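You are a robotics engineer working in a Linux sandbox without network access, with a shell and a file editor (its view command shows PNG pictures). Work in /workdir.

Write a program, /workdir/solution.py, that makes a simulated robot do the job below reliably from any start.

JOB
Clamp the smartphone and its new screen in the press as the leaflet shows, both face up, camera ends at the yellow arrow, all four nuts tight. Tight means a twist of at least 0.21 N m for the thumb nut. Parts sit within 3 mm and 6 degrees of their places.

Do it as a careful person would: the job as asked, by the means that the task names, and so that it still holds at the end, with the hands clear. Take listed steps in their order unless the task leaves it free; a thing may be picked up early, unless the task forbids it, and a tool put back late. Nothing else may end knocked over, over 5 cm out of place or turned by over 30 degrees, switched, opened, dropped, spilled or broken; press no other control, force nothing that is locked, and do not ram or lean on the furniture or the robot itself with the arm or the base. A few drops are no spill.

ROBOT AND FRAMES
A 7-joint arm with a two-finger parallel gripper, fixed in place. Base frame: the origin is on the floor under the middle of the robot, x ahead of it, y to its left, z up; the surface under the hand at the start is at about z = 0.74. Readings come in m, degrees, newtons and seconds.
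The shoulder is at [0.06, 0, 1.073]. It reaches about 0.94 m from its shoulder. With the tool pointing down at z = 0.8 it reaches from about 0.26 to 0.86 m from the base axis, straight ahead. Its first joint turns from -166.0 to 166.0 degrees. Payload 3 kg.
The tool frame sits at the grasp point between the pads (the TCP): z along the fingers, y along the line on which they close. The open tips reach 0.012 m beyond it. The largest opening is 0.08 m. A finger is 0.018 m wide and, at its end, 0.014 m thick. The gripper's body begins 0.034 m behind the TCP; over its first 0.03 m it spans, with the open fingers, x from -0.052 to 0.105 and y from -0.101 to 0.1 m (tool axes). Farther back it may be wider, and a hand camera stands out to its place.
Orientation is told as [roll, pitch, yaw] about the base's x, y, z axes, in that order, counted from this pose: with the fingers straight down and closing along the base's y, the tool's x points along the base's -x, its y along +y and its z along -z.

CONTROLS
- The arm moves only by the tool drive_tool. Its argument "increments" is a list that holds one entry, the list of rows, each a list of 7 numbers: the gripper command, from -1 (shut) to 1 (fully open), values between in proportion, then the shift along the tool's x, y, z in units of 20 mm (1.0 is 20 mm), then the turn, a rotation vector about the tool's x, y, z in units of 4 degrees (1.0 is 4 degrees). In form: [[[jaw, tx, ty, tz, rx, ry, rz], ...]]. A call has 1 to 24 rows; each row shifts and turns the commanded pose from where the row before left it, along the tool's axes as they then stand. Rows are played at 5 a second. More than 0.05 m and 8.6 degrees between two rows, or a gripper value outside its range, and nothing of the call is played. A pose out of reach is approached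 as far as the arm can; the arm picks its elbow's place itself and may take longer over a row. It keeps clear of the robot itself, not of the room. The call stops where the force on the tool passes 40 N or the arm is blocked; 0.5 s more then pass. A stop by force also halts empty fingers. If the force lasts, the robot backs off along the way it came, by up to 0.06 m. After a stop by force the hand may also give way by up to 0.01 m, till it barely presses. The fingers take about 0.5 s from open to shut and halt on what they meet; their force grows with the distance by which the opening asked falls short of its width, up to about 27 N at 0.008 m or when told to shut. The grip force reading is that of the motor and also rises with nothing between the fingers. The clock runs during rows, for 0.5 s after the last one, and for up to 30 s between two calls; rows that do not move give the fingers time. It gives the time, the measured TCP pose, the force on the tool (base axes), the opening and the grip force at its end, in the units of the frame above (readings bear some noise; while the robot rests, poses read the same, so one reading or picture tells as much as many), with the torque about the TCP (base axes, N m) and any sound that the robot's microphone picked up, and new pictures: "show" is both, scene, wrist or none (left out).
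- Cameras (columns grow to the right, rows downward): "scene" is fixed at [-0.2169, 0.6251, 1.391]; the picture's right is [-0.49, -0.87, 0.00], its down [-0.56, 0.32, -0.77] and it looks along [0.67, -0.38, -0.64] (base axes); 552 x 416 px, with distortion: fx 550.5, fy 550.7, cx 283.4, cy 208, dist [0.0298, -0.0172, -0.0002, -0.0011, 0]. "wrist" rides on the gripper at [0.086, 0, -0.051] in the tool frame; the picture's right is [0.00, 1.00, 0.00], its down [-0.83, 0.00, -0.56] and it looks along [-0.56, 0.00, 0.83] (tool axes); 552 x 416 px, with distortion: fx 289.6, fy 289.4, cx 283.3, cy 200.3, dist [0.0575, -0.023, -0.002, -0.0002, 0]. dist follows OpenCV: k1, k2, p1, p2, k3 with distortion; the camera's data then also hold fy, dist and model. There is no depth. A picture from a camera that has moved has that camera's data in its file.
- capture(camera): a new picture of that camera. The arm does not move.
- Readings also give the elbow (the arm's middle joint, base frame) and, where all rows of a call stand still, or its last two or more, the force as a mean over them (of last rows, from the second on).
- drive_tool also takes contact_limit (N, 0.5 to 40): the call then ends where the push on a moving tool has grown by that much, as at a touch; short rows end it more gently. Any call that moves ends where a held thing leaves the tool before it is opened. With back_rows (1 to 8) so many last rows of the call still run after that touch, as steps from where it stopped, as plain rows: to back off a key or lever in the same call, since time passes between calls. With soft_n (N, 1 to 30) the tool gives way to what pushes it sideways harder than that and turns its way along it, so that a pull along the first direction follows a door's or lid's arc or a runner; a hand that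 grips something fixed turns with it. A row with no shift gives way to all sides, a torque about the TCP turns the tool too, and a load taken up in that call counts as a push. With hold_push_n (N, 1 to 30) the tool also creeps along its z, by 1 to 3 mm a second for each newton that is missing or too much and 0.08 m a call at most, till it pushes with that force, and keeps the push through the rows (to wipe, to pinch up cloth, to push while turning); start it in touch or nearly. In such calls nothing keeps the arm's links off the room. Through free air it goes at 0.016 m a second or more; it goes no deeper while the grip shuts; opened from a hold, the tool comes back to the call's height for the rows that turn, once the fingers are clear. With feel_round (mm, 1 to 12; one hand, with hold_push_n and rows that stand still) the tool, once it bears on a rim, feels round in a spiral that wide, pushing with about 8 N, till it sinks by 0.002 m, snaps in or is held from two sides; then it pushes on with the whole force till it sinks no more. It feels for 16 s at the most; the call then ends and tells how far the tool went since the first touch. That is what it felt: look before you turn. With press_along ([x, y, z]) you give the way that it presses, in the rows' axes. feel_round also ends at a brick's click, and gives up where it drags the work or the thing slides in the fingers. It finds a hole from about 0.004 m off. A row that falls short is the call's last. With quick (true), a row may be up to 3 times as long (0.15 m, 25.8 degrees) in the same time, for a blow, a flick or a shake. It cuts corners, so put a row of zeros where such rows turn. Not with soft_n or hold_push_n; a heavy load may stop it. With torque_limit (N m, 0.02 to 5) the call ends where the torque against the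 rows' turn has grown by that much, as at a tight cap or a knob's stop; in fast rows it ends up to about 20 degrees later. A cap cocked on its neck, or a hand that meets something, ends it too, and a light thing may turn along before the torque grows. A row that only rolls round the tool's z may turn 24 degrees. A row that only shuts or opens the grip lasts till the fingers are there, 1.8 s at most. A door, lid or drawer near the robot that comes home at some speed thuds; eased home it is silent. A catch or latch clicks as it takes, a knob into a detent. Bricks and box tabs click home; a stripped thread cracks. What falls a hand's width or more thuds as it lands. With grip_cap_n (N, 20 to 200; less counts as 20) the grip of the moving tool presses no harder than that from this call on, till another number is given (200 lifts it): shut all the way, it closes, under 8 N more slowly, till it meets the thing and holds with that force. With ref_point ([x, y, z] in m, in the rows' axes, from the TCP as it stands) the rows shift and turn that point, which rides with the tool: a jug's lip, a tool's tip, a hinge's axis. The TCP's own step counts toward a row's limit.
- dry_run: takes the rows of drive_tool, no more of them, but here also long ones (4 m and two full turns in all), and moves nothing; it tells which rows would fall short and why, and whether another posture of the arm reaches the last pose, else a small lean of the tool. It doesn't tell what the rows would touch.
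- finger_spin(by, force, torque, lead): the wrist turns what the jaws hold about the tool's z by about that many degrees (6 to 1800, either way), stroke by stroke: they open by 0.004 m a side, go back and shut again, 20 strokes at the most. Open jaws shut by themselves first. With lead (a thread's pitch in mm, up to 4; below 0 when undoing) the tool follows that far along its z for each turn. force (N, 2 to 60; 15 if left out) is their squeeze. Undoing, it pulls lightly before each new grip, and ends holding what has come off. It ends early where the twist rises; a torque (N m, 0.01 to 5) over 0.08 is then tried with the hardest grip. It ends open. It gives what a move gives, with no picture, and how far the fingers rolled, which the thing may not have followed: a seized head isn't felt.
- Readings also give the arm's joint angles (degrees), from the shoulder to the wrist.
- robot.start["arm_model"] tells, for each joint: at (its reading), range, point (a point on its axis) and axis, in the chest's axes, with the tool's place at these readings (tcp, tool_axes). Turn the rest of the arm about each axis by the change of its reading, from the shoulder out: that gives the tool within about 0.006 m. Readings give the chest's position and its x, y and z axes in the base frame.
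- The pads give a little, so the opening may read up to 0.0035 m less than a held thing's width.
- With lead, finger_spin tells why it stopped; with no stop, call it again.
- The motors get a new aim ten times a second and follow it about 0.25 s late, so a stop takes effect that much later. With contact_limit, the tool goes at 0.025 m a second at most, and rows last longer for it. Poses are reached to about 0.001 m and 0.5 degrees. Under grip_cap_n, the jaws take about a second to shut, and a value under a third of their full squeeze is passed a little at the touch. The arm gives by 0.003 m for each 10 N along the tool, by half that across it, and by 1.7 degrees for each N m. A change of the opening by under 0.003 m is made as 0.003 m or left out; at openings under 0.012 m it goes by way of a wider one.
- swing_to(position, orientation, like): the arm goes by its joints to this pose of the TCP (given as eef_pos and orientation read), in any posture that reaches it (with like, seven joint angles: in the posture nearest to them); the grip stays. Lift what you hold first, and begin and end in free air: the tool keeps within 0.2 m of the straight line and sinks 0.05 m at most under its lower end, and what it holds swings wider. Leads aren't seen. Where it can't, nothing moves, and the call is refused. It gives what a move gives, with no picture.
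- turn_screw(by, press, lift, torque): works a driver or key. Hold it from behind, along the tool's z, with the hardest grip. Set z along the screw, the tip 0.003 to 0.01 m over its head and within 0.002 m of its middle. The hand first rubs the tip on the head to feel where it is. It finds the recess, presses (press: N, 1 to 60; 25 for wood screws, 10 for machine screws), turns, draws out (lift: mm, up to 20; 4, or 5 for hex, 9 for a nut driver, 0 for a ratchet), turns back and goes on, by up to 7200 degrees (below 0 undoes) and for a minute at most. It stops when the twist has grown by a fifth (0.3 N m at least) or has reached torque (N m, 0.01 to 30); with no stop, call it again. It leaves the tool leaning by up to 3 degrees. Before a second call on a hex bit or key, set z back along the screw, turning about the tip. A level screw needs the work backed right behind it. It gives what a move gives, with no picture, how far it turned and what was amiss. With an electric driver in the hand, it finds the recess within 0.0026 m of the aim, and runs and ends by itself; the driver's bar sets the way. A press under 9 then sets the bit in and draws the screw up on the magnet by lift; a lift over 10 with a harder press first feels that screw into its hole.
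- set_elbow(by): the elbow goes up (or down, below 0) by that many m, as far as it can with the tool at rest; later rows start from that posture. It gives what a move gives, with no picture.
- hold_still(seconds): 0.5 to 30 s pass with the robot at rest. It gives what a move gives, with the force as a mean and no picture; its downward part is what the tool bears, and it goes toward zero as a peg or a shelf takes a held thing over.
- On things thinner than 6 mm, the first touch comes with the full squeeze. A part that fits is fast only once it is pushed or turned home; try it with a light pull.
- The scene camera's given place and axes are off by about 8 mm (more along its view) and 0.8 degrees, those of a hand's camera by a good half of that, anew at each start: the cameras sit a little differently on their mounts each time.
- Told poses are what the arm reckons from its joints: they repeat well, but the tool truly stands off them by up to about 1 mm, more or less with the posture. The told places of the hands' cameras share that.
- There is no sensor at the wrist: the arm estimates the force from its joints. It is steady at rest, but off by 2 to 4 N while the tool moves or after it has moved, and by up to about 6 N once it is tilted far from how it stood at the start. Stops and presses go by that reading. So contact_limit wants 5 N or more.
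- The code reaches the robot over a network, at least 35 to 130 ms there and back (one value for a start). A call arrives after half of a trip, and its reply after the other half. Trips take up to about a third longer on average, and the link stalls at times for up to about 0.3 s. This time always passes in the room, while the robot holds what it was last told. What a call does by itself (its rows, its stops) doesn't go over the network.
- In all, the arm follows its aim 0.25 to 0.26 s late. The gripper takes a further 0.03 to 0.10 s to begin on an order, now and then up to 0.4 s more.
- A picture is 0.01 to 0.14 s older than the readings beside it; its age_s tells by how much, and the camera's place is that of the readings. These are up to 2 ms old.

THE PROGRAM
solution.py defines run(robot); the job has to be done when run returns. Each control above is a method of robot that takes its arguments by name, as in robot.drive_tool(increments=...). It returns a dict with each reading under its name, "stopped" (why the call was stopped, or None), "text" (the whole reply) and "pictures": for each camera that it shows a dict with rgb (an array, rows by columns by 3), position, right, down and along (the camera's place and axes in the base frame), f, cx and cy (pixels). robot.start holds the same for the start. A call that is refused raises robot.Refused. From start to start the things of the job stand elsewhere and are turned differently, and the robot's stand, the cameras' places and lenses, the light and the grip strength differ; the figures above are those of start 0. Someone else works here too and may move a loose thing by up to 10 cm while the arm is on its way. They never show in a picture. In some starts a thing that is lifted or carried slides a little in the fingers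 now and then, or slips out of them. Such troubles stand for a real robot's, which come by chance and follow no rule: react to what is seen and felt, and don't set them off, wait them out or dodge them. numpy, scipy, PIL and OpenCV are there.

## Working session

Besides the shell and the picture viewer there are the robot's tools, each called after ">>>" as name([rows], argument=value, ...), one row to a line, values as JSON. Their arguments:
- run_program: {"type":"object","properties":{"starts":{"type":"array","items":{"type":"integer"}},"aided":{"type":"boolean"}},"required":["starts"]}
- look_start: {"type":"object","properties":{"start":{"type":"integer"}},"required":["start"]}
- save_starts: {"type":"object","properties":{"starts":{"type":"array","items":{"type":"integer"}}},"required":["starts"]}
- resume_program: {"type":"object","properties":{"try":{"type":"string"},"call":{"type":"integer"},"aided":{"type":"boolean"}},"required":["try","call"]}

Start 0 reads:
time: 0.0
eef_pos: [0.3118, 0.4644, 1.0863]
orientation: [0.0, -0.1, 0.1]
wrist_force: [0.0, 0.0, 0.0]
torque: [0.0, 0.01, 0.0]
grip_width: 0.0802
grasp_force: 0.1
joint angles: [59.7, -3.9, 1.8, 120.9, 0.1, 63.0, 61.4]
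elbow: [0.0881, 0.054, 1.3938]
chest position: [0.0, 0.0, 1.073]
chest axes: [[1.0, 0.0, 0.0], [0.0, 1.0, 0.0], [0.0, 0.0, 1.0]]
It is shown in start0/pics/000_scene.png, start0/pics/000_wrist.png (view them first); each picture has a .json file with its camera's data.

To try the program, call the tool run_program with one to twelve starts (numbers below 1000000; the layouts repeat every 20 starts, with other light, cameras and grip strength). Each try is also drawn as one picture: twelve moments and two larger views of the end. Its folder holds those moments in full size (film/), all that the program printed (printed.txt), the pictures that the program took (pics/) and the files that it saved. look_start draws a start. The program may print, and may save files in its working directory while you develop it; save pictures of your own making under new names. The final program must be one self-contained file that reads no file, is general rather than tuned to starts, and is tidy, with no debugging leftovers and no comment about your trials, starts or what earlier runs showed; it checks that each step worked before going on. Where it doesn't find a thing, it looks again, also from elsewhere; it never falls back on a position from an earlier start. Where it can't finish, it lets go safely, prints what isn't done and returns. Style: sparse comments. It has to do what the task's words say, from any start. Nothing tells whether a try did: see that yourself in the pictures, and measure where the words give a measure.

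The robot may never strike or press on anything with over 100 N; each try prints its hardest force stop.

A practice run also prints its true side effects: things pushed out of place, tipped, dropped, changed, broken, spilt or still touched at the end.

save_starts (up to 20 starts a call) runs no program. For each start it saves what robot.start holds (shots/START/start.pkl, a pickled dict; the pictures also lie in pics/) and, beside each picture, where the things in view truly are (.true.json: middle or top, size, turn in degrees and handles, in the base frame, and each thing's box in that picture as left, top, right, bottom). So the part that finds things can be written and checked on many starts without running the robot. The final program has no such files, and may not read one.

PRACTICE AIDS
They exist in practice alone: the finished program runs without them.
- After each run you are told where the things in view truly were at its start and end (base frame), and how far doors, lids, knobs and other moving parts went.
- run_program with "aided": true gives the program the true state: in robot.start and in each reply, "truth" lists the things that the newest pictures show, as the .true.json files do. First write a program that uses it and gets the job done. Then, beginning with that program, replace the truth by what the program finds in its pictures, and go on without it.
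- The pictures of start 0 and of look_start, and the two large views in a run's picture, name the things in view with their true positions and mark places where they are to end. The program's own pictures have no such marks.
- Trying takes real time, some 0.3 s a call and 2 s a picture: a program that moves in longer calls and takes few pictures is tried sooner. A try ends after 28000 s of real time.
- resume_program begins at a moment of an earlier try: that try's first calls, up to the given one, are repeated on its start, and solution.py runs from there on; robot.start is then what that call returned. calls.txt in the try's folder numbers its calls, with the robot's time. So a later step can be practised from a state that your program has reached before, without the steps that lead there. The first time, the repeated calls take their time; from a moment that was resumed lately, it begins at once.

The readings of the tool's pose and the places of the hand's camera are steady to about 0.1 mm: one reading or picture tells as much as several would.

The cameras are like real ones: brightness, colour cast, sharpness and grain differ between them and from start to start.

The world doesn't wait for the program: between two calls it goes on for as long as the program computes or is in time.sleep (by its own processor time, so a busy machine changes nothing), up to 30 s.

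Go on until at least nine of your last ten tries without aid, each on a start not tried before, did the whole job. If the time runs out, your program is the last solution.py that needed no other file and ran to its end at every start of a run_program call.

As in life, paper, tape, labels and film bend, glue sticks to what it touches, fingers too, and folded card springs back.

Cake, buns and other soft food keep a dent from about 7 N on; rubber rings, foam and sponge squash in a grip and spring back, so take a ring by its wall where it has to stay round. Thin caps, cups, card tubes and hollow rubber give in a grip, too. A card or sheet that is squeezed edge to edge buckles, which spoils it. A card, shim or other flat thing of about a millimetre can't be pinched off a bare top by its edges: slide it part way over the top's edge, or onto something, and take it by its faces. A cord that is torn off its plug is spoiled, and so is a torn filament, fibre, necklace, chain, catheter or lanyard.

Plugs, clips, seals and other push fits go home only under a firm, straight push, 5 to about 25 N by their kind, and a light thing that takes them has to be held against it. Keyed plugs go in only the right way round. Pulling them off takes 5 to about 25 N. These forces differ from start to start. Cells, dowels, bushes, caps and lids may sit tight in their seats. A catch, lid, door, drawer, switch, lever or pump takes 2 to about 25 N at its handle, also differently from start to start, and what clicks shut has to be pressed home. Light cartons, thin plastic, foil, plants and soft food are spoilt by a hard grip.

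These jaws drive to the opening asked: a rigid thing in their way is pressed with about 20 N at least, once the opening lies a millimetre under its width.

```bash
cd /workdir; ls -laR . | head -50; cat start0/pics/*.json; nproc; free -g; python3 -c "import cv2, scipy, numpy; print(cv2.__version__, scipy.__version__, numpy.__version__)"
```

```text
.:
total 16
drwxr-xr-x  4 agent agent 4096 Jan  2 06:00 .
drwxr-xr-x 22 root  root  4096 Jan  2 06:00 ..
drwxr-xr-x  2 agent agent 4096 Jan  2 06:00 pics
drwxr-xr-x  3 agent agent 4096 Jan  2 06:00 start0

./pics:
total 8
drwxr-xr-x 2 agent agent 4096 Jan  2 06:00 .
drwxr-xr-x 4 agent agent 4096 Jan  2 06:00 ..

./start0:
total 12
drwxr-xr-x 3 agent agent 4096 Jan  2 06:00 .
drwxr-xr-x 4 agent agent 4096 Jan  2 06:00 ..
drwxr-xr-x 2 agent agent 4096 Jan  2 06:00 pics

./start0/pics:
total 744
drwxr-xr-x 2 agent agent   4096 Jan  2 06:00 .
drwxr-xr-x 3 agent agent   4096 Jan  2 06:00 ..
-rw-r--r-- 1 agent agent    277 Jan  1  1970 000_scene.json
-rw-r--r-- 1 agent agent 373098 Jan  1  1970 000_scene.png
-rw-r--r-- 1 agent agent    274 Jan  1  1970 000_wrist.json
-rw-r--r-- 1 agent agent 366937 Jan  1  1970 000_wrist.png
{"position": [-0.2169, 0.6251, 1.391], "right": [-0.491, -0.8711, 0.0], "down": [-0.5603, 0.3158, -0.7658], "along": [0.6671, -0.376, -0.6431], "f": 550.5, "cx": 283.4, "cy": 208.0, "fy": 550.7, "dist": [0.0298, -0.0172, -0.0002, -0.0011, 0], "model": "radial", "age_s": 0.045}{"position": [0.2245, 0.4652, 1.1369], "right": [-0.0012, 1.0, -0.0001], "down": [0.8266, 0.0011, 0.5627], "along": [0.5627, 0.0006, -0.8266], "f": 289.6, "cx": 283.3, "cy": 200.3, "fy": 289.4, "dist": [0.0575, -0.023, -0.002, -0.0002, 0], "model": "radial", "age_s": 0.031}2
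               total        used        free      shared  buff/cache   available
Mem:               3           0           3           0           0           3
Swap:              0           0           0
4.12.0 1.16.1 2.3.5
```

View /workdir/start0/pics/000_scene.png

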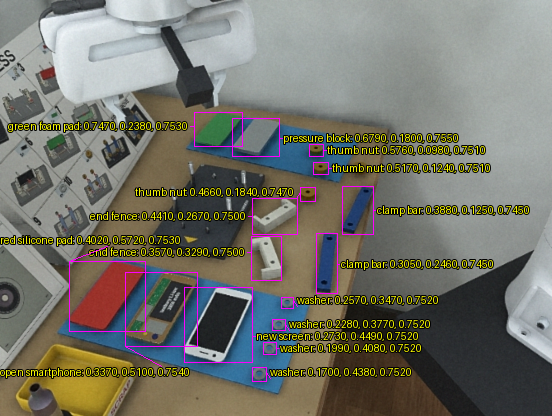

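View /workdir/start0/pics/000_wrist.png

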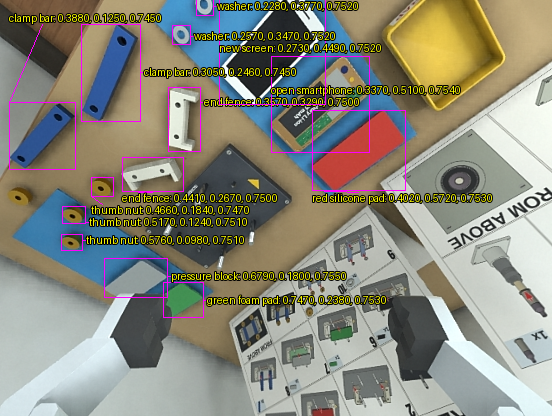

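>>> save_starts(starts=[0,1,2,3,4,5,6,7,8,9,10,11,12,13,14,15,16,17,18,19])

```text
shots/0: start.pkl, pics/000_scene.true.json, pics/000_wrist.true.json
shots/1: start.pkl, pics/000_scene.true.json, pics/000_wrist.true.json
shots/2: start.pkl, pics/000_scene.true.json, pics/000_wrist.true.json
shots/3: start.pkl, pics/000_scene.true.json, pics/000_wrist.true.json
shots/4: start.pkl, pics/000_scene.true.json, pics/000_wrist.true.json
shots/5: start.pkl, pics/000_scene.true.json, pics/000_wrist.true.json
shots/6: start.pkl, pics/000_scene.true.json, pics/000_wrist.true.json
shots/7: start.pkl, pics/000_scene.true.json, pics/000_wrist.true.json
shots/8: start.pkl, pics/000_scene.true.json, pics/000_wrist.true.json
shots/9: start.pkl, pics/000_scene.true.json, pics/000_wrist.true.json
shots/10: start.pkl, pics/000_scene.true.json, pics/000_wrist.true.json
shots/11: start.pkl, pics/000_scene.true.json, pics/000_wrist.true.json
shots/12: start.pkl, pics/000_scene.true.json, pics/000_wrist.true.json
shots/13: start.pkl, pics/000_scene.true.json, pics/000_wrist.true.json
shots/14: start.pkl, pics/000_scene.true.json, pics/000_wrist.true.json
shots/15: start.pkl, pics/000_scene.true.json, pics/000_wrist.true.json
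shots/16: start.pkl, pics/000_scene.true.json, pics/000_wrist.true.json
shots/17: start.pkl, pics/000_scene.true.json, pics/000_wrist.true.json
shots/18: start.pkl, pics/000_scene.true.json, pics/000_wrist.true.json
shots/19: start.pkl, pics/000_scene.true.json, pics/000_wrist.true.json
```

>>> look_start(start=1)

```text
time: 0.0
eef_pos: [0.4224, 0.0689, 1.0302]
orientation: [0.0, 0.1, 0.0]
wrist_force: [0.0, 0.0, 0.1]
torque: [0.0, 0.0, 0.0]
grip_width: 0.08
grasp_force: 0.0
joint angles: [10.6, -29.0, 0.1, 153.9, 0.1, 55.2, 10.7]
elbow: [-0.02, -0.0149, 1.389]
chest position: [0.0, -0.0001, 1.073]
chest axes: [[1.0, 0.0, 0.0], [0.0, 1.0, 0.0], [0.0, 0.0, 1.0]]
pictures: runs/002_start1/pics/000_scene.png, runs/002_start1/pics/000_wrist.png
```

```bash
cd /workdir; ls shots/0 shots/0/pics; cat shots/0/pics/000_scene.true.json; echo; python3 -c "
import pickle
s=pickle.load(open('shots/0/start.pkl','rb'))
for k,v in s.items():
    if k!='pictures': print(k,v)
print({k:(v if k!='rgb' else v.shape) for k,v in s['pictures']['wrist'].items()})
"
```

```text
shots/0:
pics
start.pkl

shots/0/pics:
000_scene.json
000_scene.png
000_scene.true.json
000_wrist.json
000_wrist.png
000_wrist.true.json
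{"time_s": 0.0, "things": [{"name": "end fence", "centre": [0.357, 0.329, 0.75], "size": [0.031, 0.076, 0.02], "yaw": -104.0, "tilt": 0, "foot_top_z": [0.74, 0.76], "box": [251, 236, 281, 280]}, {"name": "end fence", "centre": [0.441, 0.267, 0.75], "size": [0.031, 0.076, 0.02], "yaw": -166.0, "tilt": 0, "foot_top_z": [0.74, 0.76], "box": [252, 198, 297, 234]}, {"name": "red silicone pad", "centre": [0.402, 0.572, 0.753], "size": [0.124, 0.059, 0.004], "yaw": -46.0, "tilt": 0, "foot_top_z": [0.751, 0.755], "box": [69, 261, 145, 331]}, {"name": "open smartphone", "centre": [0.337, 0.51, 0.754], "size": [0.124, 0.059, 0.007], "yaw": -46.0, "tilt": 0, "foot_top_z": [0.751, 0.758], "box": [125, 272, 197, 346]}, {"name": "new screen", "centre": [0.273, 0.449, 0.752], "size": [0.124, 0.059, 0.002], "yaw": -46.0, "tilt": 0, "foot_top_z": [0.751, 0.753], "box": [184, 287, 252, 362]}, {"name": "green foam pad", "centre": [0.747, 0.238, 0.753], "size": [0.124, 0.059, 0.004], "yaw": -50.0, "tilt": 0, "foot_top_z": [0.751, 0.755], "box": [194, 112, 242, 146]}, {"name": "pressure block", "centre": [0.679, 0.18, 0.755], "size": [0.124, 0.059, 0.008], "yaw": -50.0, "tilt": 0, "foot_top_z": [0.751, 0.759], "box": [232, 118, 279, 156]}, {"name": "clamp bar", "centre": [0.388, 0.125, 0.745], "size": [0.022, 0.124, 0.01], "yaw": 38.0, "tilt": 0, "foot_top_z": [0.74, 0.75], "box": [342, 186, 373, 234]}, {"name": "clamp bar", "centre": [0.305, 0.246, 0.745], "size": [0.022, 0.124, 0.01], "yaw": 52.0, "tilt": 0, "foot_top_z": [0.74, 0.75], "box": [316, 233, 337, 293]}, {"name": "washer", "centre": [0.17, 0.438, 0.752], "size": [0.018, 0.017, 0.002], "yaw": -46.0, "tilt": 0, "foot_top_z": [0.751, 0.753], "box": [252, 367, 266, 381]}, {"name": "washer", "centre": [0.199, 0.408, 0.752], "size": [0.018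, 0.017, 0.002], "yaw": -46.0, "tilt": 0, "foot_top_z": [0.751, 0.753], "box": [263, 342, 276, 354]}, {"name": "washer", "centre": [0.228, 0.377, 0.752], "size": [0.018, 0.017, 0.002], "yaw": -46.0, "tilt": 0, "foot_top_z": [0.751, 0.753], "box": [272, 319, 285, 330]}, {"name": "washer", "centre": [0.257, 0.347, 0.752], "size": [0.018, 0.017, 0.002], "yaw": -46.0, "tilt": 0, "foot_top_z": [0.751, 0.753], "box": [281, 297, 293, 308]}, {"name": "thumb nut", "centre": [0.466, 0.184, 0.747], "size": [0.028, 0.028, 0.014], "yaw": 141.0, "tilt": 0, "foot_top_z": [0.74, 0.754], "box": [300, 187, 315, 201]}, {"name": "thumb nut", "centre": [0.576, 0.098, 0.751], "size": [0.028, 0.028, 0.014], "yaw": 144.0, "tilt": 0, "foot_top_z": [0.744, 0.758], "box": [309, 144, 323, 156]}, {"name": "thumb nut", "centre": [0.517, 0.124, 0.751], "size": [0.028, 0.028, 0.014], "yaw": 127.0, "tilt": 0, "foot_top_z": [0.744, 0.758], "box": [313, 162, 328, 174]}]}
stopped None
text time: 0.0
eef_pos: [0.3118, 0.4644, 1.0863]
orientation: [0.0, -0.1, 0.1]
wrist_force: [0.0, 0.0, 0.0]
torque: [0.0, 0.01, 0.0]
grip_width: 0.0802
grasp_force: 0.1
joint angles: [59.7, -3.9, 1.8, 120.9, 0.1, 63.0, 61.4]
elbow: [0.0881, 0.054, 1.3938]
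chest position: [0.0, 0.0, 1.073]
chest axes: [[1.0, 0.0, 0.0], [0.0, 1.0, 0.0], [0.0, 0.0, 1.0]]
time 0.0
eef_pos [0.3118, 0.4644, 1.0863]
orientation [0.0, -0.1, 0.1]
wrist_force [0.0, 0.0, 0.0]
torque [0.0, 0.01, 0.0]
grip_width 0.0802
grasp_force 0.1
joint angles [59.7, -3.9, 1.8, 120.9, 0.1, 63.0, 61.4]
elbow [0.0881, 0.054, 1.3938]
chest position [0.0, 0.0, 1.073]
chest axes [[1.0, 0.0, 0.0], [0.0, 1.0, 0.0], [0.0, 0.0, 1.0]]
arm_model {'at': [59.68, -3.93, 1.83, 120.87, 0.09, 63.03, 61.37], 'range': [[-164.0, 164.0], [-99.0, 99.0], [-164.0, 164.0], [6.0, 174.0], [-164.0, 164.0], [-33.0, 179.0], [-209.0, 119.0]], 'point': [[0.06, 0.0, 0.0], [0.06, 0.0, 0.0], [0.0491, -0.0187, 0.3153], [0.0883, 0.0536, 0.3209], [0.2697, 0.3872, 0.2205], [0.2697, 0.3872, 0.2205], [0.3118, 0.4645, 0.1135]], 'axis': [[0.0, 0.0, 1.0], [-0.8632, 0.5048, 0.0], [-0.0346, -0.0592, 0.9976], [-0.8788, 0.4771, -0.0022], [0.4262, 0.783, -0.4531], [-0.8785, 0.4778, -0.0008], [0.001, 0.0001, -1.0]], 'slides': [False, False, False, False, False, False, False], 'tcp': [0.3119, 0.4646, 0.0135], 'tool_axes': [[-1.0, -0.0016, -0.001], [-0.0016, 1.0, 0.0001], [0.001, 0.0001, -1.0]]}
{'position': array([0.2245, 0.4652, 1.1369]), 'right': array([-1.2e-03,  1.0e+00, -1.0e-04]), 'down': array([0.8266, 0.0011, 0.5627]), 'along': array([ 5.627e-01,  6.000e-04, -8.266e-01]), 'f': 289.6, 'cx': 283.3, 'cy': 200.3, 'fy': 289.4, 'dist': array([ 0.0575, -0.023 , -0.002 , -0.0002,  0.    ]), 'model': 'radial', 'age_s': 0.031, 'rgb': (416, 552, 3)}
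```

View /workdir/runs/002_start1/pics/000_scene.png

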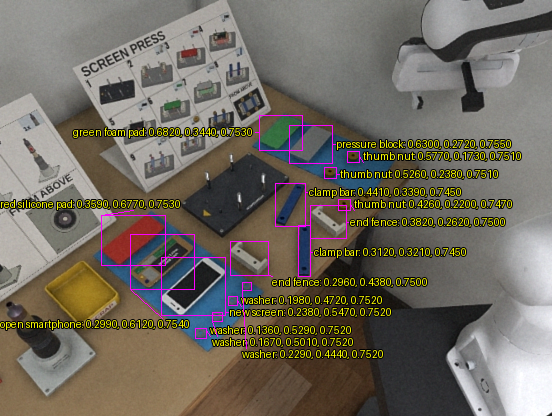

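View /workdir/runs/002_start1/pics/000_wrist.png

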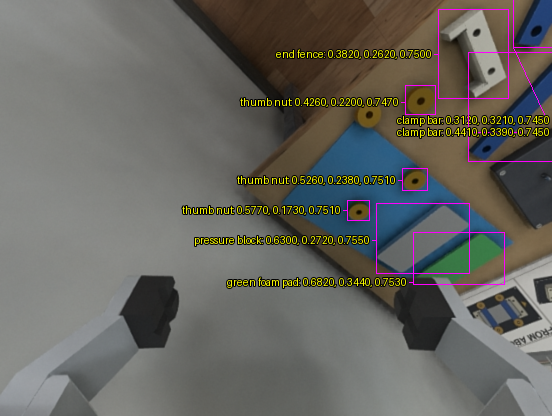

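```bash
cd /workdir; mkdir -p v; cat > mont.py <<'E'
import sys, cv2, numpy as np
def mont(files, out, cols, scale=1.0, label=True):
    ims=[]
    for f in files:
        im=cv2.imread(f) if isinstance(f,str) else f
        if scale!=1: im=cv2.resize(im,None,fx=scale,fy=scale,interpolation=cv2.INTER_CUBIC if scale>1 else cv2.INTER_AREA)
        if label and isinstance(f,str): cv2.putText(im,f[-34:],(3,12),0,0.4,(0,255,255),1)
        ims.append(im)
    h=max(i.shape[0] for i in ims); w=max(i.shape[1] for i in ims)
    ims=[cv2.copyMakeBorder(i,0,h-i.shape[0],0,w-i.shape[1],cv2.BORDER_CONSTANT) for i in ims]
    while len(ims)%cols: ims.append(np.zeros_like(ims[0]))
    cv2.imwrite(out,np.vstack([np.hstack(ims[i:i+cols]) for i in range(0,len(ims),cols)]))
if __name__=='__main__':
    mont(sys.argv[4:],sys.argv[1],int(sys.argv[2]),float(sys.argv[3]))
E
python3 mont.py v/a.png 3 1 shots/{0..8}/pics/000_scene.png
python3 mont.py v/b.png 4 0.9 shots/{9..19}/pics/000_scene.png
python3 - <<'E'
import pickle,json
for i in range(20):
    s=pickle.load(open(f'shots/{i}/start.pkl','rb'))
    print(i,s['eef_pos'],s['orientation'],s['chest position'],s['joint angles'],s['pictures']['scene']['position'], s['arm_model']['point'][0])
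E
```

```text
0 [0.3118, 0.4644, 1.0863] [0.0, -0.1, 0.1] [0.0, 0.0, 1.073] [59.7, -3.9, 1.8, 120.9, 0.1, 63.0, 61.4] [-0.2169  0.6251  1.391 ] [0.06, 0.0, 0.0]
1 [0.4224, 0.0689, 1.0302] [0.0, 0.1, 0.0] [0.0, -0.0001, 1.073] [10.6, -29.0, 0.1, 153.9, 0.1, 55.2, 10.7] [-0.2429  0.4153  1.5381] [0.06, 0.0, 0.0]
2 [0.048, 0.5197, 1.017] [0.1, 0.1, 0.0] [-0.0002, 0.0, 1.073] [89.0, -1.2, 2.3, 128.5, 0.2, 52.6, 91.2] [0.1764 0.1109 1.7875] [0.06, 0.0, 0.0]
3 [0.2568, 0.4118, 1.0407] [0.0, 0.0, 0.0] [0.0, -0.0001, 1.073] [63.7, -13.5, 0.7, 138.4, 0.2, 55.1, 64.3] [-0.4348  0.4512  1.4345] [0.06, 0.0, 0.0]
4 [0.4648, 0.1408, 1.0127] [0.2, 0.2, -0.2] [0.0001, 0.0001, 1.073] [18.4, -16.1, 0.7, 145.4, 0.5, 50.8, 18.9] [-0.3343  0.6441  1.3779] [0.06, 0.0, 0.0]
5 [0.4067, 0.0565, 1.0958] [0.0, 0.0, 0.0] [-0.0, -0.0001, 1.0728] [9.1, -36.7, 0.2, 149.5, 0.1, 67.2, 9.2] [-0.345   0.3802  1.4551] [0.06, 0.0, 0.0]
6 [0.1212, 0.3993, 1.0525] [0.0, 0.0, 0.1] [-0.0001, -0.0001, 1.073] [77.5, -24.0, 3.6, 146.3, 1.7, 57.6, 79.8] [-0.2105  0.8149  1.4448] [0.06, 0.0, 0.0]
7 [0.4759, 0.2618, 1.0928] [0.0, 0.0, 0.0] [-0.0001, -0.0001, 1.0731] [29.7, -10.6, 2.4, 127.3, 0.5, 63.2, 31.8] [-0.2743  0.6118  1.4759] [0.06, 0.0, 0.0]
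8 [0.2967, 0.4421, 1.1044] [0.0, 0.0, 0.0] [-0.0001, -0.0001, 1.0731] [61.3, -9.3, 0.5, 124.2, 0.1, 65.1, 61.7] [0.3866 0.123  1.8057] [0.06, 0.0, 0.0]
9 [0.4929, -0.0978, 1.0253] [0.1, 0.0, 0.0] [-0.0001, -0.0002, 1.0729] [1.9, -15.0, -14.4, 141.9, -4.6, 52.8, -9.2] [0.305  0.4713 1.4808] [0.06, 0.0, 0.0]
10 [0.3978, 0.0892, 1.0293] [0.0, 0.0, 0.0] [0.0002, -0.0001, 1.073] [17.1, -33.0, -2.4, 157.0, -1.6, 56.0, 16.0] [-0.1328  0.5164  1.5754] [0.06, 0.0, 0.0]
11 [0.3821, 0.1494, 1.079] [0.0, 0.0, 0.0] [-0.0001, 0.0001, 1.0727] [23.2, -35.2, 1.6, 151.0, 1.0, 64.2, 24.1] [-0.3679  0.3774  1.3957] [0.06, 0.0, 0.0]
12 [0.1027, 0.474, 1.038] [0.1, -0.1, 0.3] [0.0001, -0.0001, 1.073] [71.7, -10.3, 12.9, 135.2, 2.6, 54.8, 82.5] [0.2389 0.1122 1.7965] [0.06, 0.0, 0.0]
13 [0.2729, 0.4554, 1.0448] [0.0, 0.0, 0.1] [-0.0001, -0.0002, 1.0729] [63.2, -6.0, 1.6, 129.6, 0.2, 56.3, 64.7] [0.375  0.0948 1.8233] [0.06, 0.0, 0.0]
14 [0.1598, 0.513, 1.094] [0.0, 0.0, 0.0] [-0.0, -0.0001, 1.073] [79.0, -5.3, 0.0, 121.3, 0.0, 63.9, 79.0] [-0.3107  0.7159  1.3742] [0.06, 0.0, 0.0]
15 [0.4296, 0.2453, 1.1147] [0.0, 0.0, 0.1] [0.0001, 0.0, 1.073] [33.1, -19.8, 0.4, 133.2, 0.1, 66.6, 33.4] [-0.3341  0.5213  1.3644] [0.06, 0.0, 0.0]
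16 [0.1141, 0.3636, 1.0934] [0.0, 0.0, 0.0] [-0.0002, -0.0, 1.073] [77.6, -33.4, 3.5, 147.5, 2.2, 65.9, 79.6] [-0.3305  0.5624  1.4404] [0.06, 0.0, 0.0]
17 [0.5435, 0.0191, 1.0294] [0.0, 0.1, 0.0] [-0.0, 0.0, 1.0729] [1.8, -7.9, 0.5, 134.2, 0.1, 53.8, 2.2] [-0.2197  0.5316  1.4857] [0.06, 0.0, 0.0]
18 [0.3872, 0.2825, 1.0773] [0.0, 0.0, 0.1] [-0.0001, 0.0002, 1.073] [40.8, -20.2, 0.0, 139.2, -0.1, 61.0, 40.7] [-0.0591  0.5182  1.5177] [0.06, 0.0, 0.0]
19 [0.1067, 0.3613, 1.1157] [0.0, 0.0, 0.1] [0.0, 0.0001, 1.073] [77.8, -34.8, 4.1, 145.2, 2.5, 69.6, 80.3] [-0.4012  0.5156  1.38  ] [0.06, 0.0, 0.0]
```

View /workdir/v/a.png

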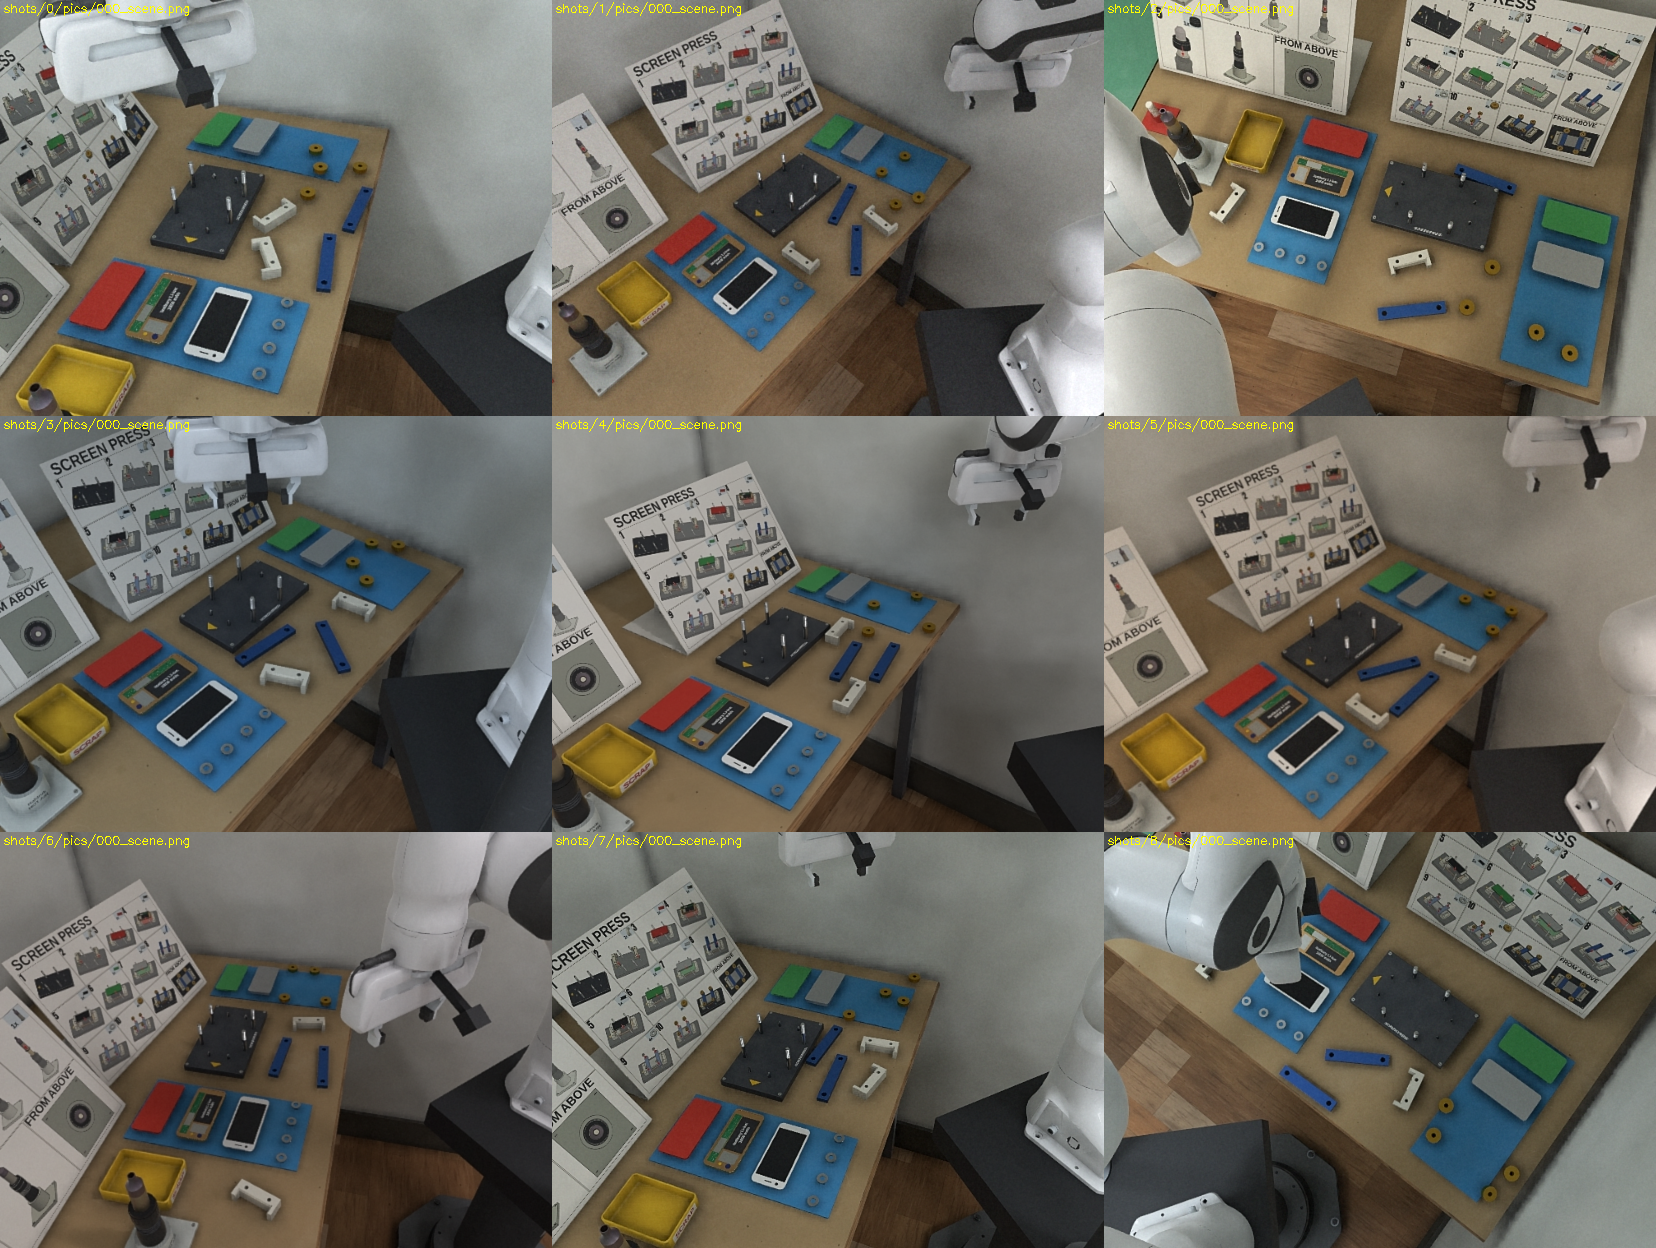

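View /workdir/v/b.png

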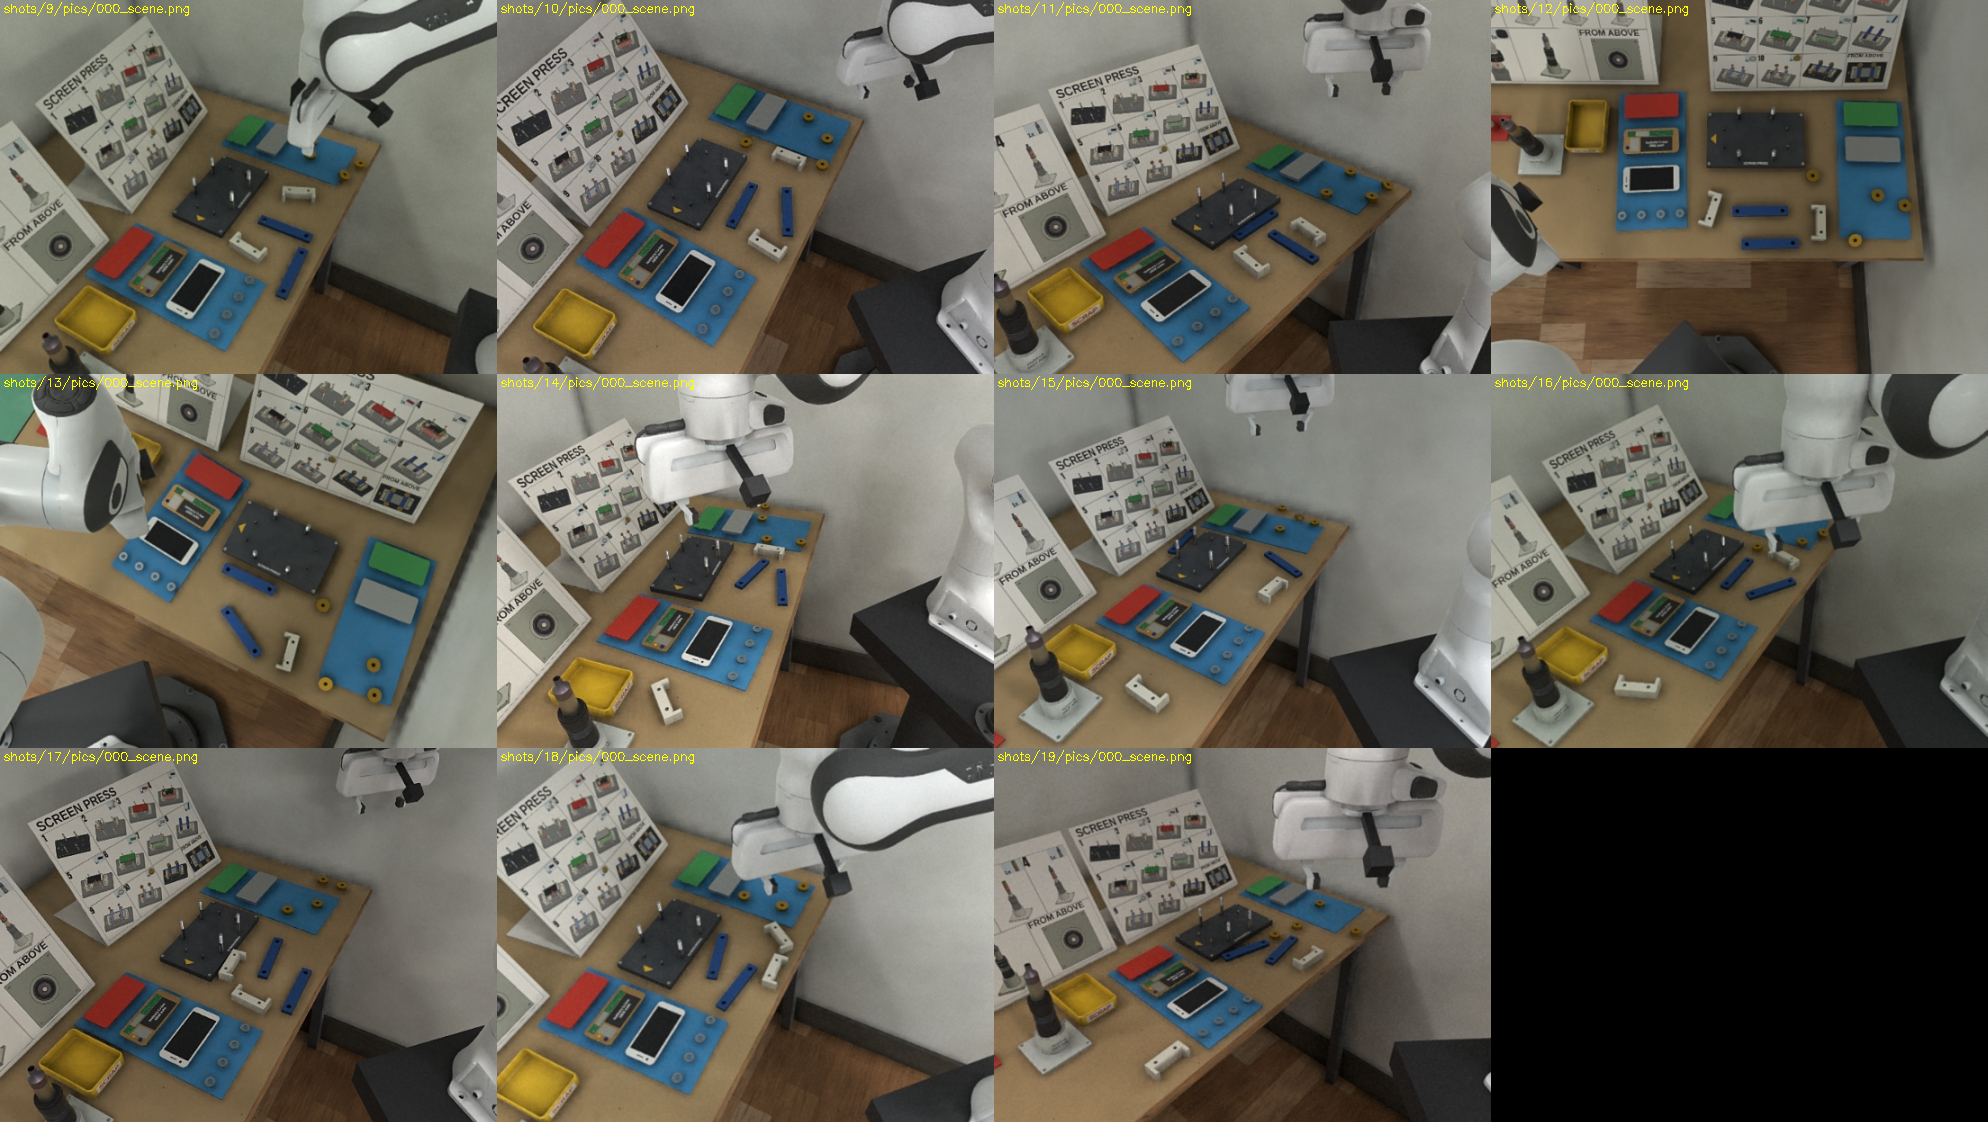

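```bash
cd /workdir; python3 - <<'E'
import pickle,json
for i in range(20):
    T={}
    for c in ('scene','wrist'):
        for t in json.load(open(f'shots/{i}/pics/000_{c}.true.json'))['things']:
            T[(t['name'],tuple(t['centre']))]=t
    print('--',i, ' | '.join(f"{n.split()[-1][:3] if 'pad' not in n else n[:3]} {c[0]:.2f},{c[1]:.2f},{t['foot_top_z'][0]:.3f},{t['yaw']:.0f}"+(f" TILT{t['tilt']}" if t['tilt'] else '') for (n,c),t in sorted(T.items())))
E
```

```text
-- 0 bar 0.30,0.25,0.740,52 | bar 0.39,0.12,0.740,38 | fen 0.36,0.33,0.740,-104 | fen 0.44,0.27,0.740,-166 | gre 0.75,0.24,0.751,-50 | scr 0.27,0.45,0.751,-46 | sma 0.34,0.51,0.751,-46 | blo 0.68,0.18,0.751,-50 | red 0.40,0.57,0.751,-46 | nut 0.47,0.18,0.740,141 | nut 0.52,0.12,0.744,127 | nut 0.58,0.10,0.744,144 | was 0.17,0.44,0.751,-46 | was 0.20,0.41,0.751,-46 | was 0.23,0.38,0.751,-46 | was 0.26,0.35,0.751,-46
-- 1 bar 0.31,0.32,0.740,83 | bar 0.44,0.34,0.740,63 | fen 0.30,0.44,0.740,137 | fen 0.38,0.26,0.740,129 | gre 0.68,0.34,0.751,-36 | scr 0.24,0.55,0.751,-43 | sma 0.30,0.61,0.751,-43 | blo 0.63,0.27,0.751,-36 | red 0.36,0.68,0.751,-43 | nut 0.43,0.22,0.740,-146 | nut 0.53,0.24,0.744,-167 | nut 0.58,0.17,0.744,-115 | was 0.14,0.53,0.751,-43 | was 0.17,0.50,0.751,-43 | was 0.20,0.47,0.751,-43 | was 0.23,0.44,0.751,-43
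-- 2 bar 0.30,0.27,0.740,67 | bar 0.56,0.43,0.740,-141 | fen 0.10,0.62,0.740,-60 | fen 0.34,0.35,0.740,75 | gre 0.66,0.27,0.751,-46 | scr 0.21,0.52,0.751,-46 | sma 0.28,0.59,0.751,-46 | blo 0.60,0.20,0.751,-46 | red 0.34,0.65,0.751,-46 | nut 0.40,0.23,0.740,147 | nut 0.48,0.27,0.740,-31 | nut 0.48,0.13,0.744,-68 | was 0.11,0.51,0.751,-46 | was 0.14,0.48,0.751,-46 | was 0.17,0.45,0.751,-46 | was 0.20,0.42,0.751,-46
-- 3 bar 0.25,0.28,0.740,99 | bar 0.26,0.40,0.740,-144 | fen 0.18,0.38,0.740,-22 | fen 0.34,0.23,0.740,-38 | gre 0.59,0.31,0.751,-45 | scr 0.12,0.52,0.751,-46 | sma 0.19,0.58,0.751,-46 | blo 0.53,0.24,0.751,-45 | red 0.25,0.64,0.751,-46 | nut 0.41,0.19,0.744,70 | nut 0.47,0.20,0.744,82 | nut 0.53,0.15,0.744,-148 | was 0.02,0.51,0.751,-46 | was 0.05,0.48,0.751,-46 | was 0.08,0.45,0.751,-46 | was 0.11,0.42,0.751,-46
-- 4 bar 0.41,0.36,0.740,52 | bar 0.43,0.44,0.740,54 | fen 0.33,0.46,0.740,-131 | fen 0.53,0.43,0.740,47 | gre 0.76,0.42,0.751,-46 | scr 0.25,0.63,0.751,-43 | sma 0.31,0.70,0.751,-43 | blo 0.69,0.36,0.751,-46 | red 0.37,0.76,0.751,-43 | nut 0.51,0.37,0.740,125 | nut 0.61,0.33,0.744,-46 | nut 0.62,0.21,0.744,68 | was 0.15,0.61,0.751,-43 | was 0.18,0.59,0.751,-43 | was 0.21,0.56,0.751,-43 | was 0.24,0.53,0.751,-43
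-- 5 bar 0.29,0.30,0.740,45 | bar 0.36,0.34,0.740,15 | fen 0.25,0.39,0.740,135 | fen 0.38,0.21,0.740,146 | gre 0.66,0.31,0.751,-45 | scr 0.20,0.49,0.751,-45 | sma 0.26,0.55,0.751,-45 | blo 0.60,0.24,0.751,-45 | red 0.32,0.61,0.751,-45 | nut 0.45,0.12,0.744,-13 | nut 0.55,0.15,0.744,71 | nut 0.58,0.09,0.740,88 | was 0.09,0.48,0.751,-45 | was 0.12,0.45,0.751,-45 | was 0.15,0.42,0.751,-45 | was 0.18,0.39,0.751,-45
-- 6 bar 0.36,0.33,0.740,51 | bar 0.44,0.39,0.740,-138 | fen 0.17,0.62,0.740,-64 | fen 0.49,0.28,0.740,-34 | gre 0.77,0.33,0.751,-44 | scr 0.31,0.55,0.751,-46 | sma 0.38,0.61,0.751,-46 | blo 0.71,0.27,0.751,-44 | red 0.44,0.67,0.751,-46 | nut 0.54,0.19,0.744,106 | nut 0.61,0.27,0.744,-130 | nut 0.72,0.17,0.744,-111 | was 0.21,0.54,0.751,-46 | was 0.24,0.51,0.751,-46 | was 0.27,0.48,0.751,-46 | was 0.30,0.45,0.751,-46
-- 7 bar 0.33,0.35,0.740,46 | bar 0.43,0.32,0.740,37 | fen 0.29,0.29,0.740,-150 | fen 0.36,0.22,0.740,-40 | gre 0.66,0.31,0.751,-45 | scr 0.20,0.50,0.751,-44 | sma 0.27,0.56,0.751,-44 | blo 0.60,0.24,0.751,-45 | red 0.33,0.63,0.751,-44 | nut 0.47,0.10,0.744,-56 | nut 0.48,0.24,0.744,-125 | nut 0.52,0.12,0.744,-33 | was 0.10,0.49,0.751,-44 | was 0.13,0.46,0.751,-44 | was 0.16,0.43,0.751,-44 | was 0.19,0.40,0.751,-44
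-- 8 bar 0.26,0.26,0.740,-133 | bar 0.36,0.31,0.740,77 | fen 0.10,0.54,0.740,135 | fen 0.45,0.23,0.740,-34 | gre 0.69,0.27,0.751,-45 | scr 0.26,0.47,0.751,-41 | sma 0.32,0.54,0.751,-41 | blo 0.63,0.21,0.751,-45 | red 0.38,0.60,0.751,-41 | nut 0.48,0.14,0.744,47 | nut 0.51,0.19,0.744,-179 | nut 0.61,0.05,0.740,-40 | was 0.16,0.45,0.751,-41 | was 0.19,0.42,0.751,-41 | was 0.22,0.39,0.751,-41 | was 0.25,0.36,0.751,-41
-- 9 bar 0.48,0.00,0.740,4 | bar 0.54,-0.09,0.740,91 | fen 0.56,-0.20,0.740,-67 | fen 0.59,-0.00,0.740,82 | gre 0.78,-0.35,0.751,-90 | scr 0.63,0.13,0.751,-90 | sma 0.72,0.13,0.751,-90 | blo 0.69,-0.35,0.751,-90 | red 0.81,0.13,0.751,-90 | nut 0.49,-0.30,0.735,133 TILT24 | nut 0.59,-0.33,0.744,73 | nut 0.60,-0.38,0.744,-90 | was 0.55,0.07,0.751,-90 | was 0.55,0.11,0.751,-90 | was 0.55,0.15,0.751,-90 | was 0.55,0.19,0.751,-90
-- 10 bar 0.38,0.27,0.740,70 | bar 0.43,0.35,0.740,48 | fen 0.31,0.34,0.740,126 | fen 0.51,0.21,0.740,-46 | gre 0.74,0.27,0.751,-46 | scr 0.29,0.51,0.751,-49 | sma 0.35,0.57,0.751,-49 | blo 0.67,0.21,0.751,-46 | red 0.42,0.63,0.751,-49 | nut 0.47,0.14,0.740,86 | nut 0.59,0.29,0.740,-34 | nut 0.62,0.11,0.744,-46 | was 0.18,0.51,0.751,-49 | was 0.21,0.47,0.751,-49 | was 0.24,0.44,0.751,-49 | was 0.27,0.41,0.751,-49
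-- 11 bar 0.35,0.26,0.740,132 | bar 0.43,0.33,0.740,-138 | fen 0.31,0.34,0.740,127 | fen 0.40,0.22,0.740,-53 | gre 0.71,0.26,0.751,-42 | scr 0.23,0.49,0.751,-47 | sma 0.30,0.55,0.751,-47 | blo 0.65,0.20,0.751,-42 | red 0.36,0.61,0.751,-47 | nut 0.51,0.05,0.744,68 | nut 0.53,0.15,0.744,-70 | nut 0.61,0.08,0.744,34 | was 0.13,0.48,0.751,-47 | was 0.16,0.45,0.751,-47 | was 0.19,0.41,0.751,-47 | was 0.21,0.38,0.751,-47
-- 12 bar 0.40,0.20,0.740,47 | bar 0.44,0.27,0.740,46 | fen 0.37,0.34,0.740,-62 | fen 0.51,0.16,0.740,-47 | gre 0.79,0.24,0.751,-46 | scr 0.32,0.49,0.751,-42 | sma 0.38,0.56,0.751,-42 | blo 0.72,0.18,0.751,-46 | red 0.44,0.62,0.751,-42 | nut 0.54,0.08,0.735,-68 TILT27 | nut 0.58,0.24,0.740,173 | nut 0.65,0.10,0.744,23 | was 0.22,0.47,0.751,-42 | was 0.25,0.44,0.751,-42 | was 0.28,0.41,0.751,-42 | was 0.31,0.39,0.751,-42
-- 13 bar 0.38,0.21,0.740,17 | bar 0.43,0.31,0.740,45 | fen 0.17,0.55,0.740,-127 | fen 0.46,0.14,0.740,-35 | gre 0.75,0.24,0.751,-41 | scr 0.29,0.45,0.751,-51 | sma 0.36,0.50,0.751,-51 | blo 0.69,0.17,0.751,-41 | red 0.43,0.56,0.751,-51 | nut 0.51,0.05,0.736,-52 TILT23 | nut 0.56,0.20,0.740,25 | nut 0.61,0.05,0.744,-38 | was 0.18,0.44,0.751,-51 | was 0.21,0.41,0.751,-51 | was 0.24,0.38,0.751,-51 | was 0.26,0.34,0.751,-51
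-- 14 bar 0.31,0.31,0.740,60 | bar 0.39,0.34,0.740,28 | fen 0.14,0.65,0.740,90 | fen 0.44,0.27,0.740,-45 | gre 0.67,0.34,0.751,-45 | scr 0.24,0.53,0.751,-50 | sma 0.30,0.59,0.751,-50 | blo 0.61,0.28,0.751,-45 | red 0.37,0.65,0.751,-50 | nut 0.43,0.17,0.744,1 | nut 0.49,0.25,0.744,122 | nut 0.59,0.20,0.744,134 | was 0.13,0.52,0.751,-50 | was 0.16,0.49,0.751,-50 | was 0.19,0.46,0.751,-50 | was 0.22,0.43,0.751,-50
-- 15 bar 0.48,0.20,0.740,112 | bar 0.66,0.43,0.740,-128 | fen 0.17,0.57,0.740,128 | fen 0.38,0.26,0.740,35 | gre 0.76,0.29,0.751,-42 | scr 0.29,0.45,0.751,-46 | sma 0.35,0.51,0.751,-46 | blo 0.70,0.22,0.751,-42 | red 0.42,0.57,0.751,-46 | nut 0.63,0.15,0.744,59 | nut 0.64,0.04,0.744,117 | nut 0.76,0.10,0.740,-45 | was 0.19,0.44,0.751,-46 | was 0.21,0.41,0.751,-46 | was 0.24,0.38,0.751,-46 | was 0.27,0.35,0.751,-46
-- 16 bar 0.40,0.32,0.740,12 | bar 0.48,0.38,0.740,46 | fen 0.20,0.63,0.740,160 | fen 0.50,0.26,0.740,-58 | gre 0.78,0.34,0.751,-42 | scr 0.31,0.52,0.751,-43 | sma 0.37,0.58,0.751,-43 | blo 0.72,0.27,0.751,-42 | red 0.43,0.65,0.751,-43 | nut 0.55,0.19,0.744,-47 | nut 0.56,0.31,0.740,91 | nut 0.69,0.21,0.744,93 | was 0.21,0.50,0.751,-43 | was 0.24,0.47,0.751,-43 | was 0.27,0.44,0.751,-43 | was 0.30,0.41,0.751,-43
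-- 17 bar 0.35,0.26,0.740,48 | bar 0.46,0.28,0.740,54 | fen 0.35,0.36,0.740,131 | fen 0.45,0.37,0.740,50 | gre 0.76,0.29,0.751,-47 | scr 0.30,0.49,0.751,-45 | sma 0.36,0.55,0.751,-45 | blo 0.70,0.23,0.751,-47 | red 0.43,0.62,0.751,-45 | nut 0.59,0.11,0.744,-168 | nut 0.59,0.19,0.744,3 | nut 0.68,0.05,0.740,-5 | was 0.20,0.48,0.751,-45 | was 0.23,0.45,0.751,-45 | was 0.26,0.42,0.751,-45 | was 0.29,0.39,0.751,-45
-- 18 bar 0.46,0.36,0.740,39 | bar 0.55,0.38,0.740,-119 | fen 0.47,0.28,0.740,48 | fen 0.55,0.23,0.740,-81 | gre 0.84,0.34,0.751,-45 | scr 0.41,0.54,0.751,-43 | sma 0.47,0.60,0.751,-43 | blo 0.77,0.28,0.751,-45 | red 0.53,0.67,0.751,-43 | nut 0.64,0.19,0.744,-45 | nut 0.70,0.27,0.744,152 | nut 0.83,0.20,0.740,-7 | was 0.30,0.52,0.751,-43 | was 0.34,0.49,0.751,-43 | was 0.37,0.47,0.751,-43 | was 0.40,0.44,0.751,-43
-- 19 bar 0.46,0.40,0.740,54 | bar 0.47,0.48,0.740,-151 | fen 0.13,0.64,0.740,45 | fen 0.42,0.34,0.740,-138 | gre 0.79,0.41,0.751,-43 | scr 0.30,0.59,0.751,-45 | sma 0.36,0.65,0.751,-45 | blo 0.73,0.34,0.751,-43 | red 0.42,0.72,0.751,-45 | nut 0.52,0.41,0.740,-132 | nut 0.56,0.34,0.740,-64 | nut 0.67,0.27,0.744,-25 | was 0.19,0.58,0.751,-45 | was 0.22,0.55,0.751,-45 | was 0.25,0.52,0.751,-45 | was 0.28,0.49,0.751,-45
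```

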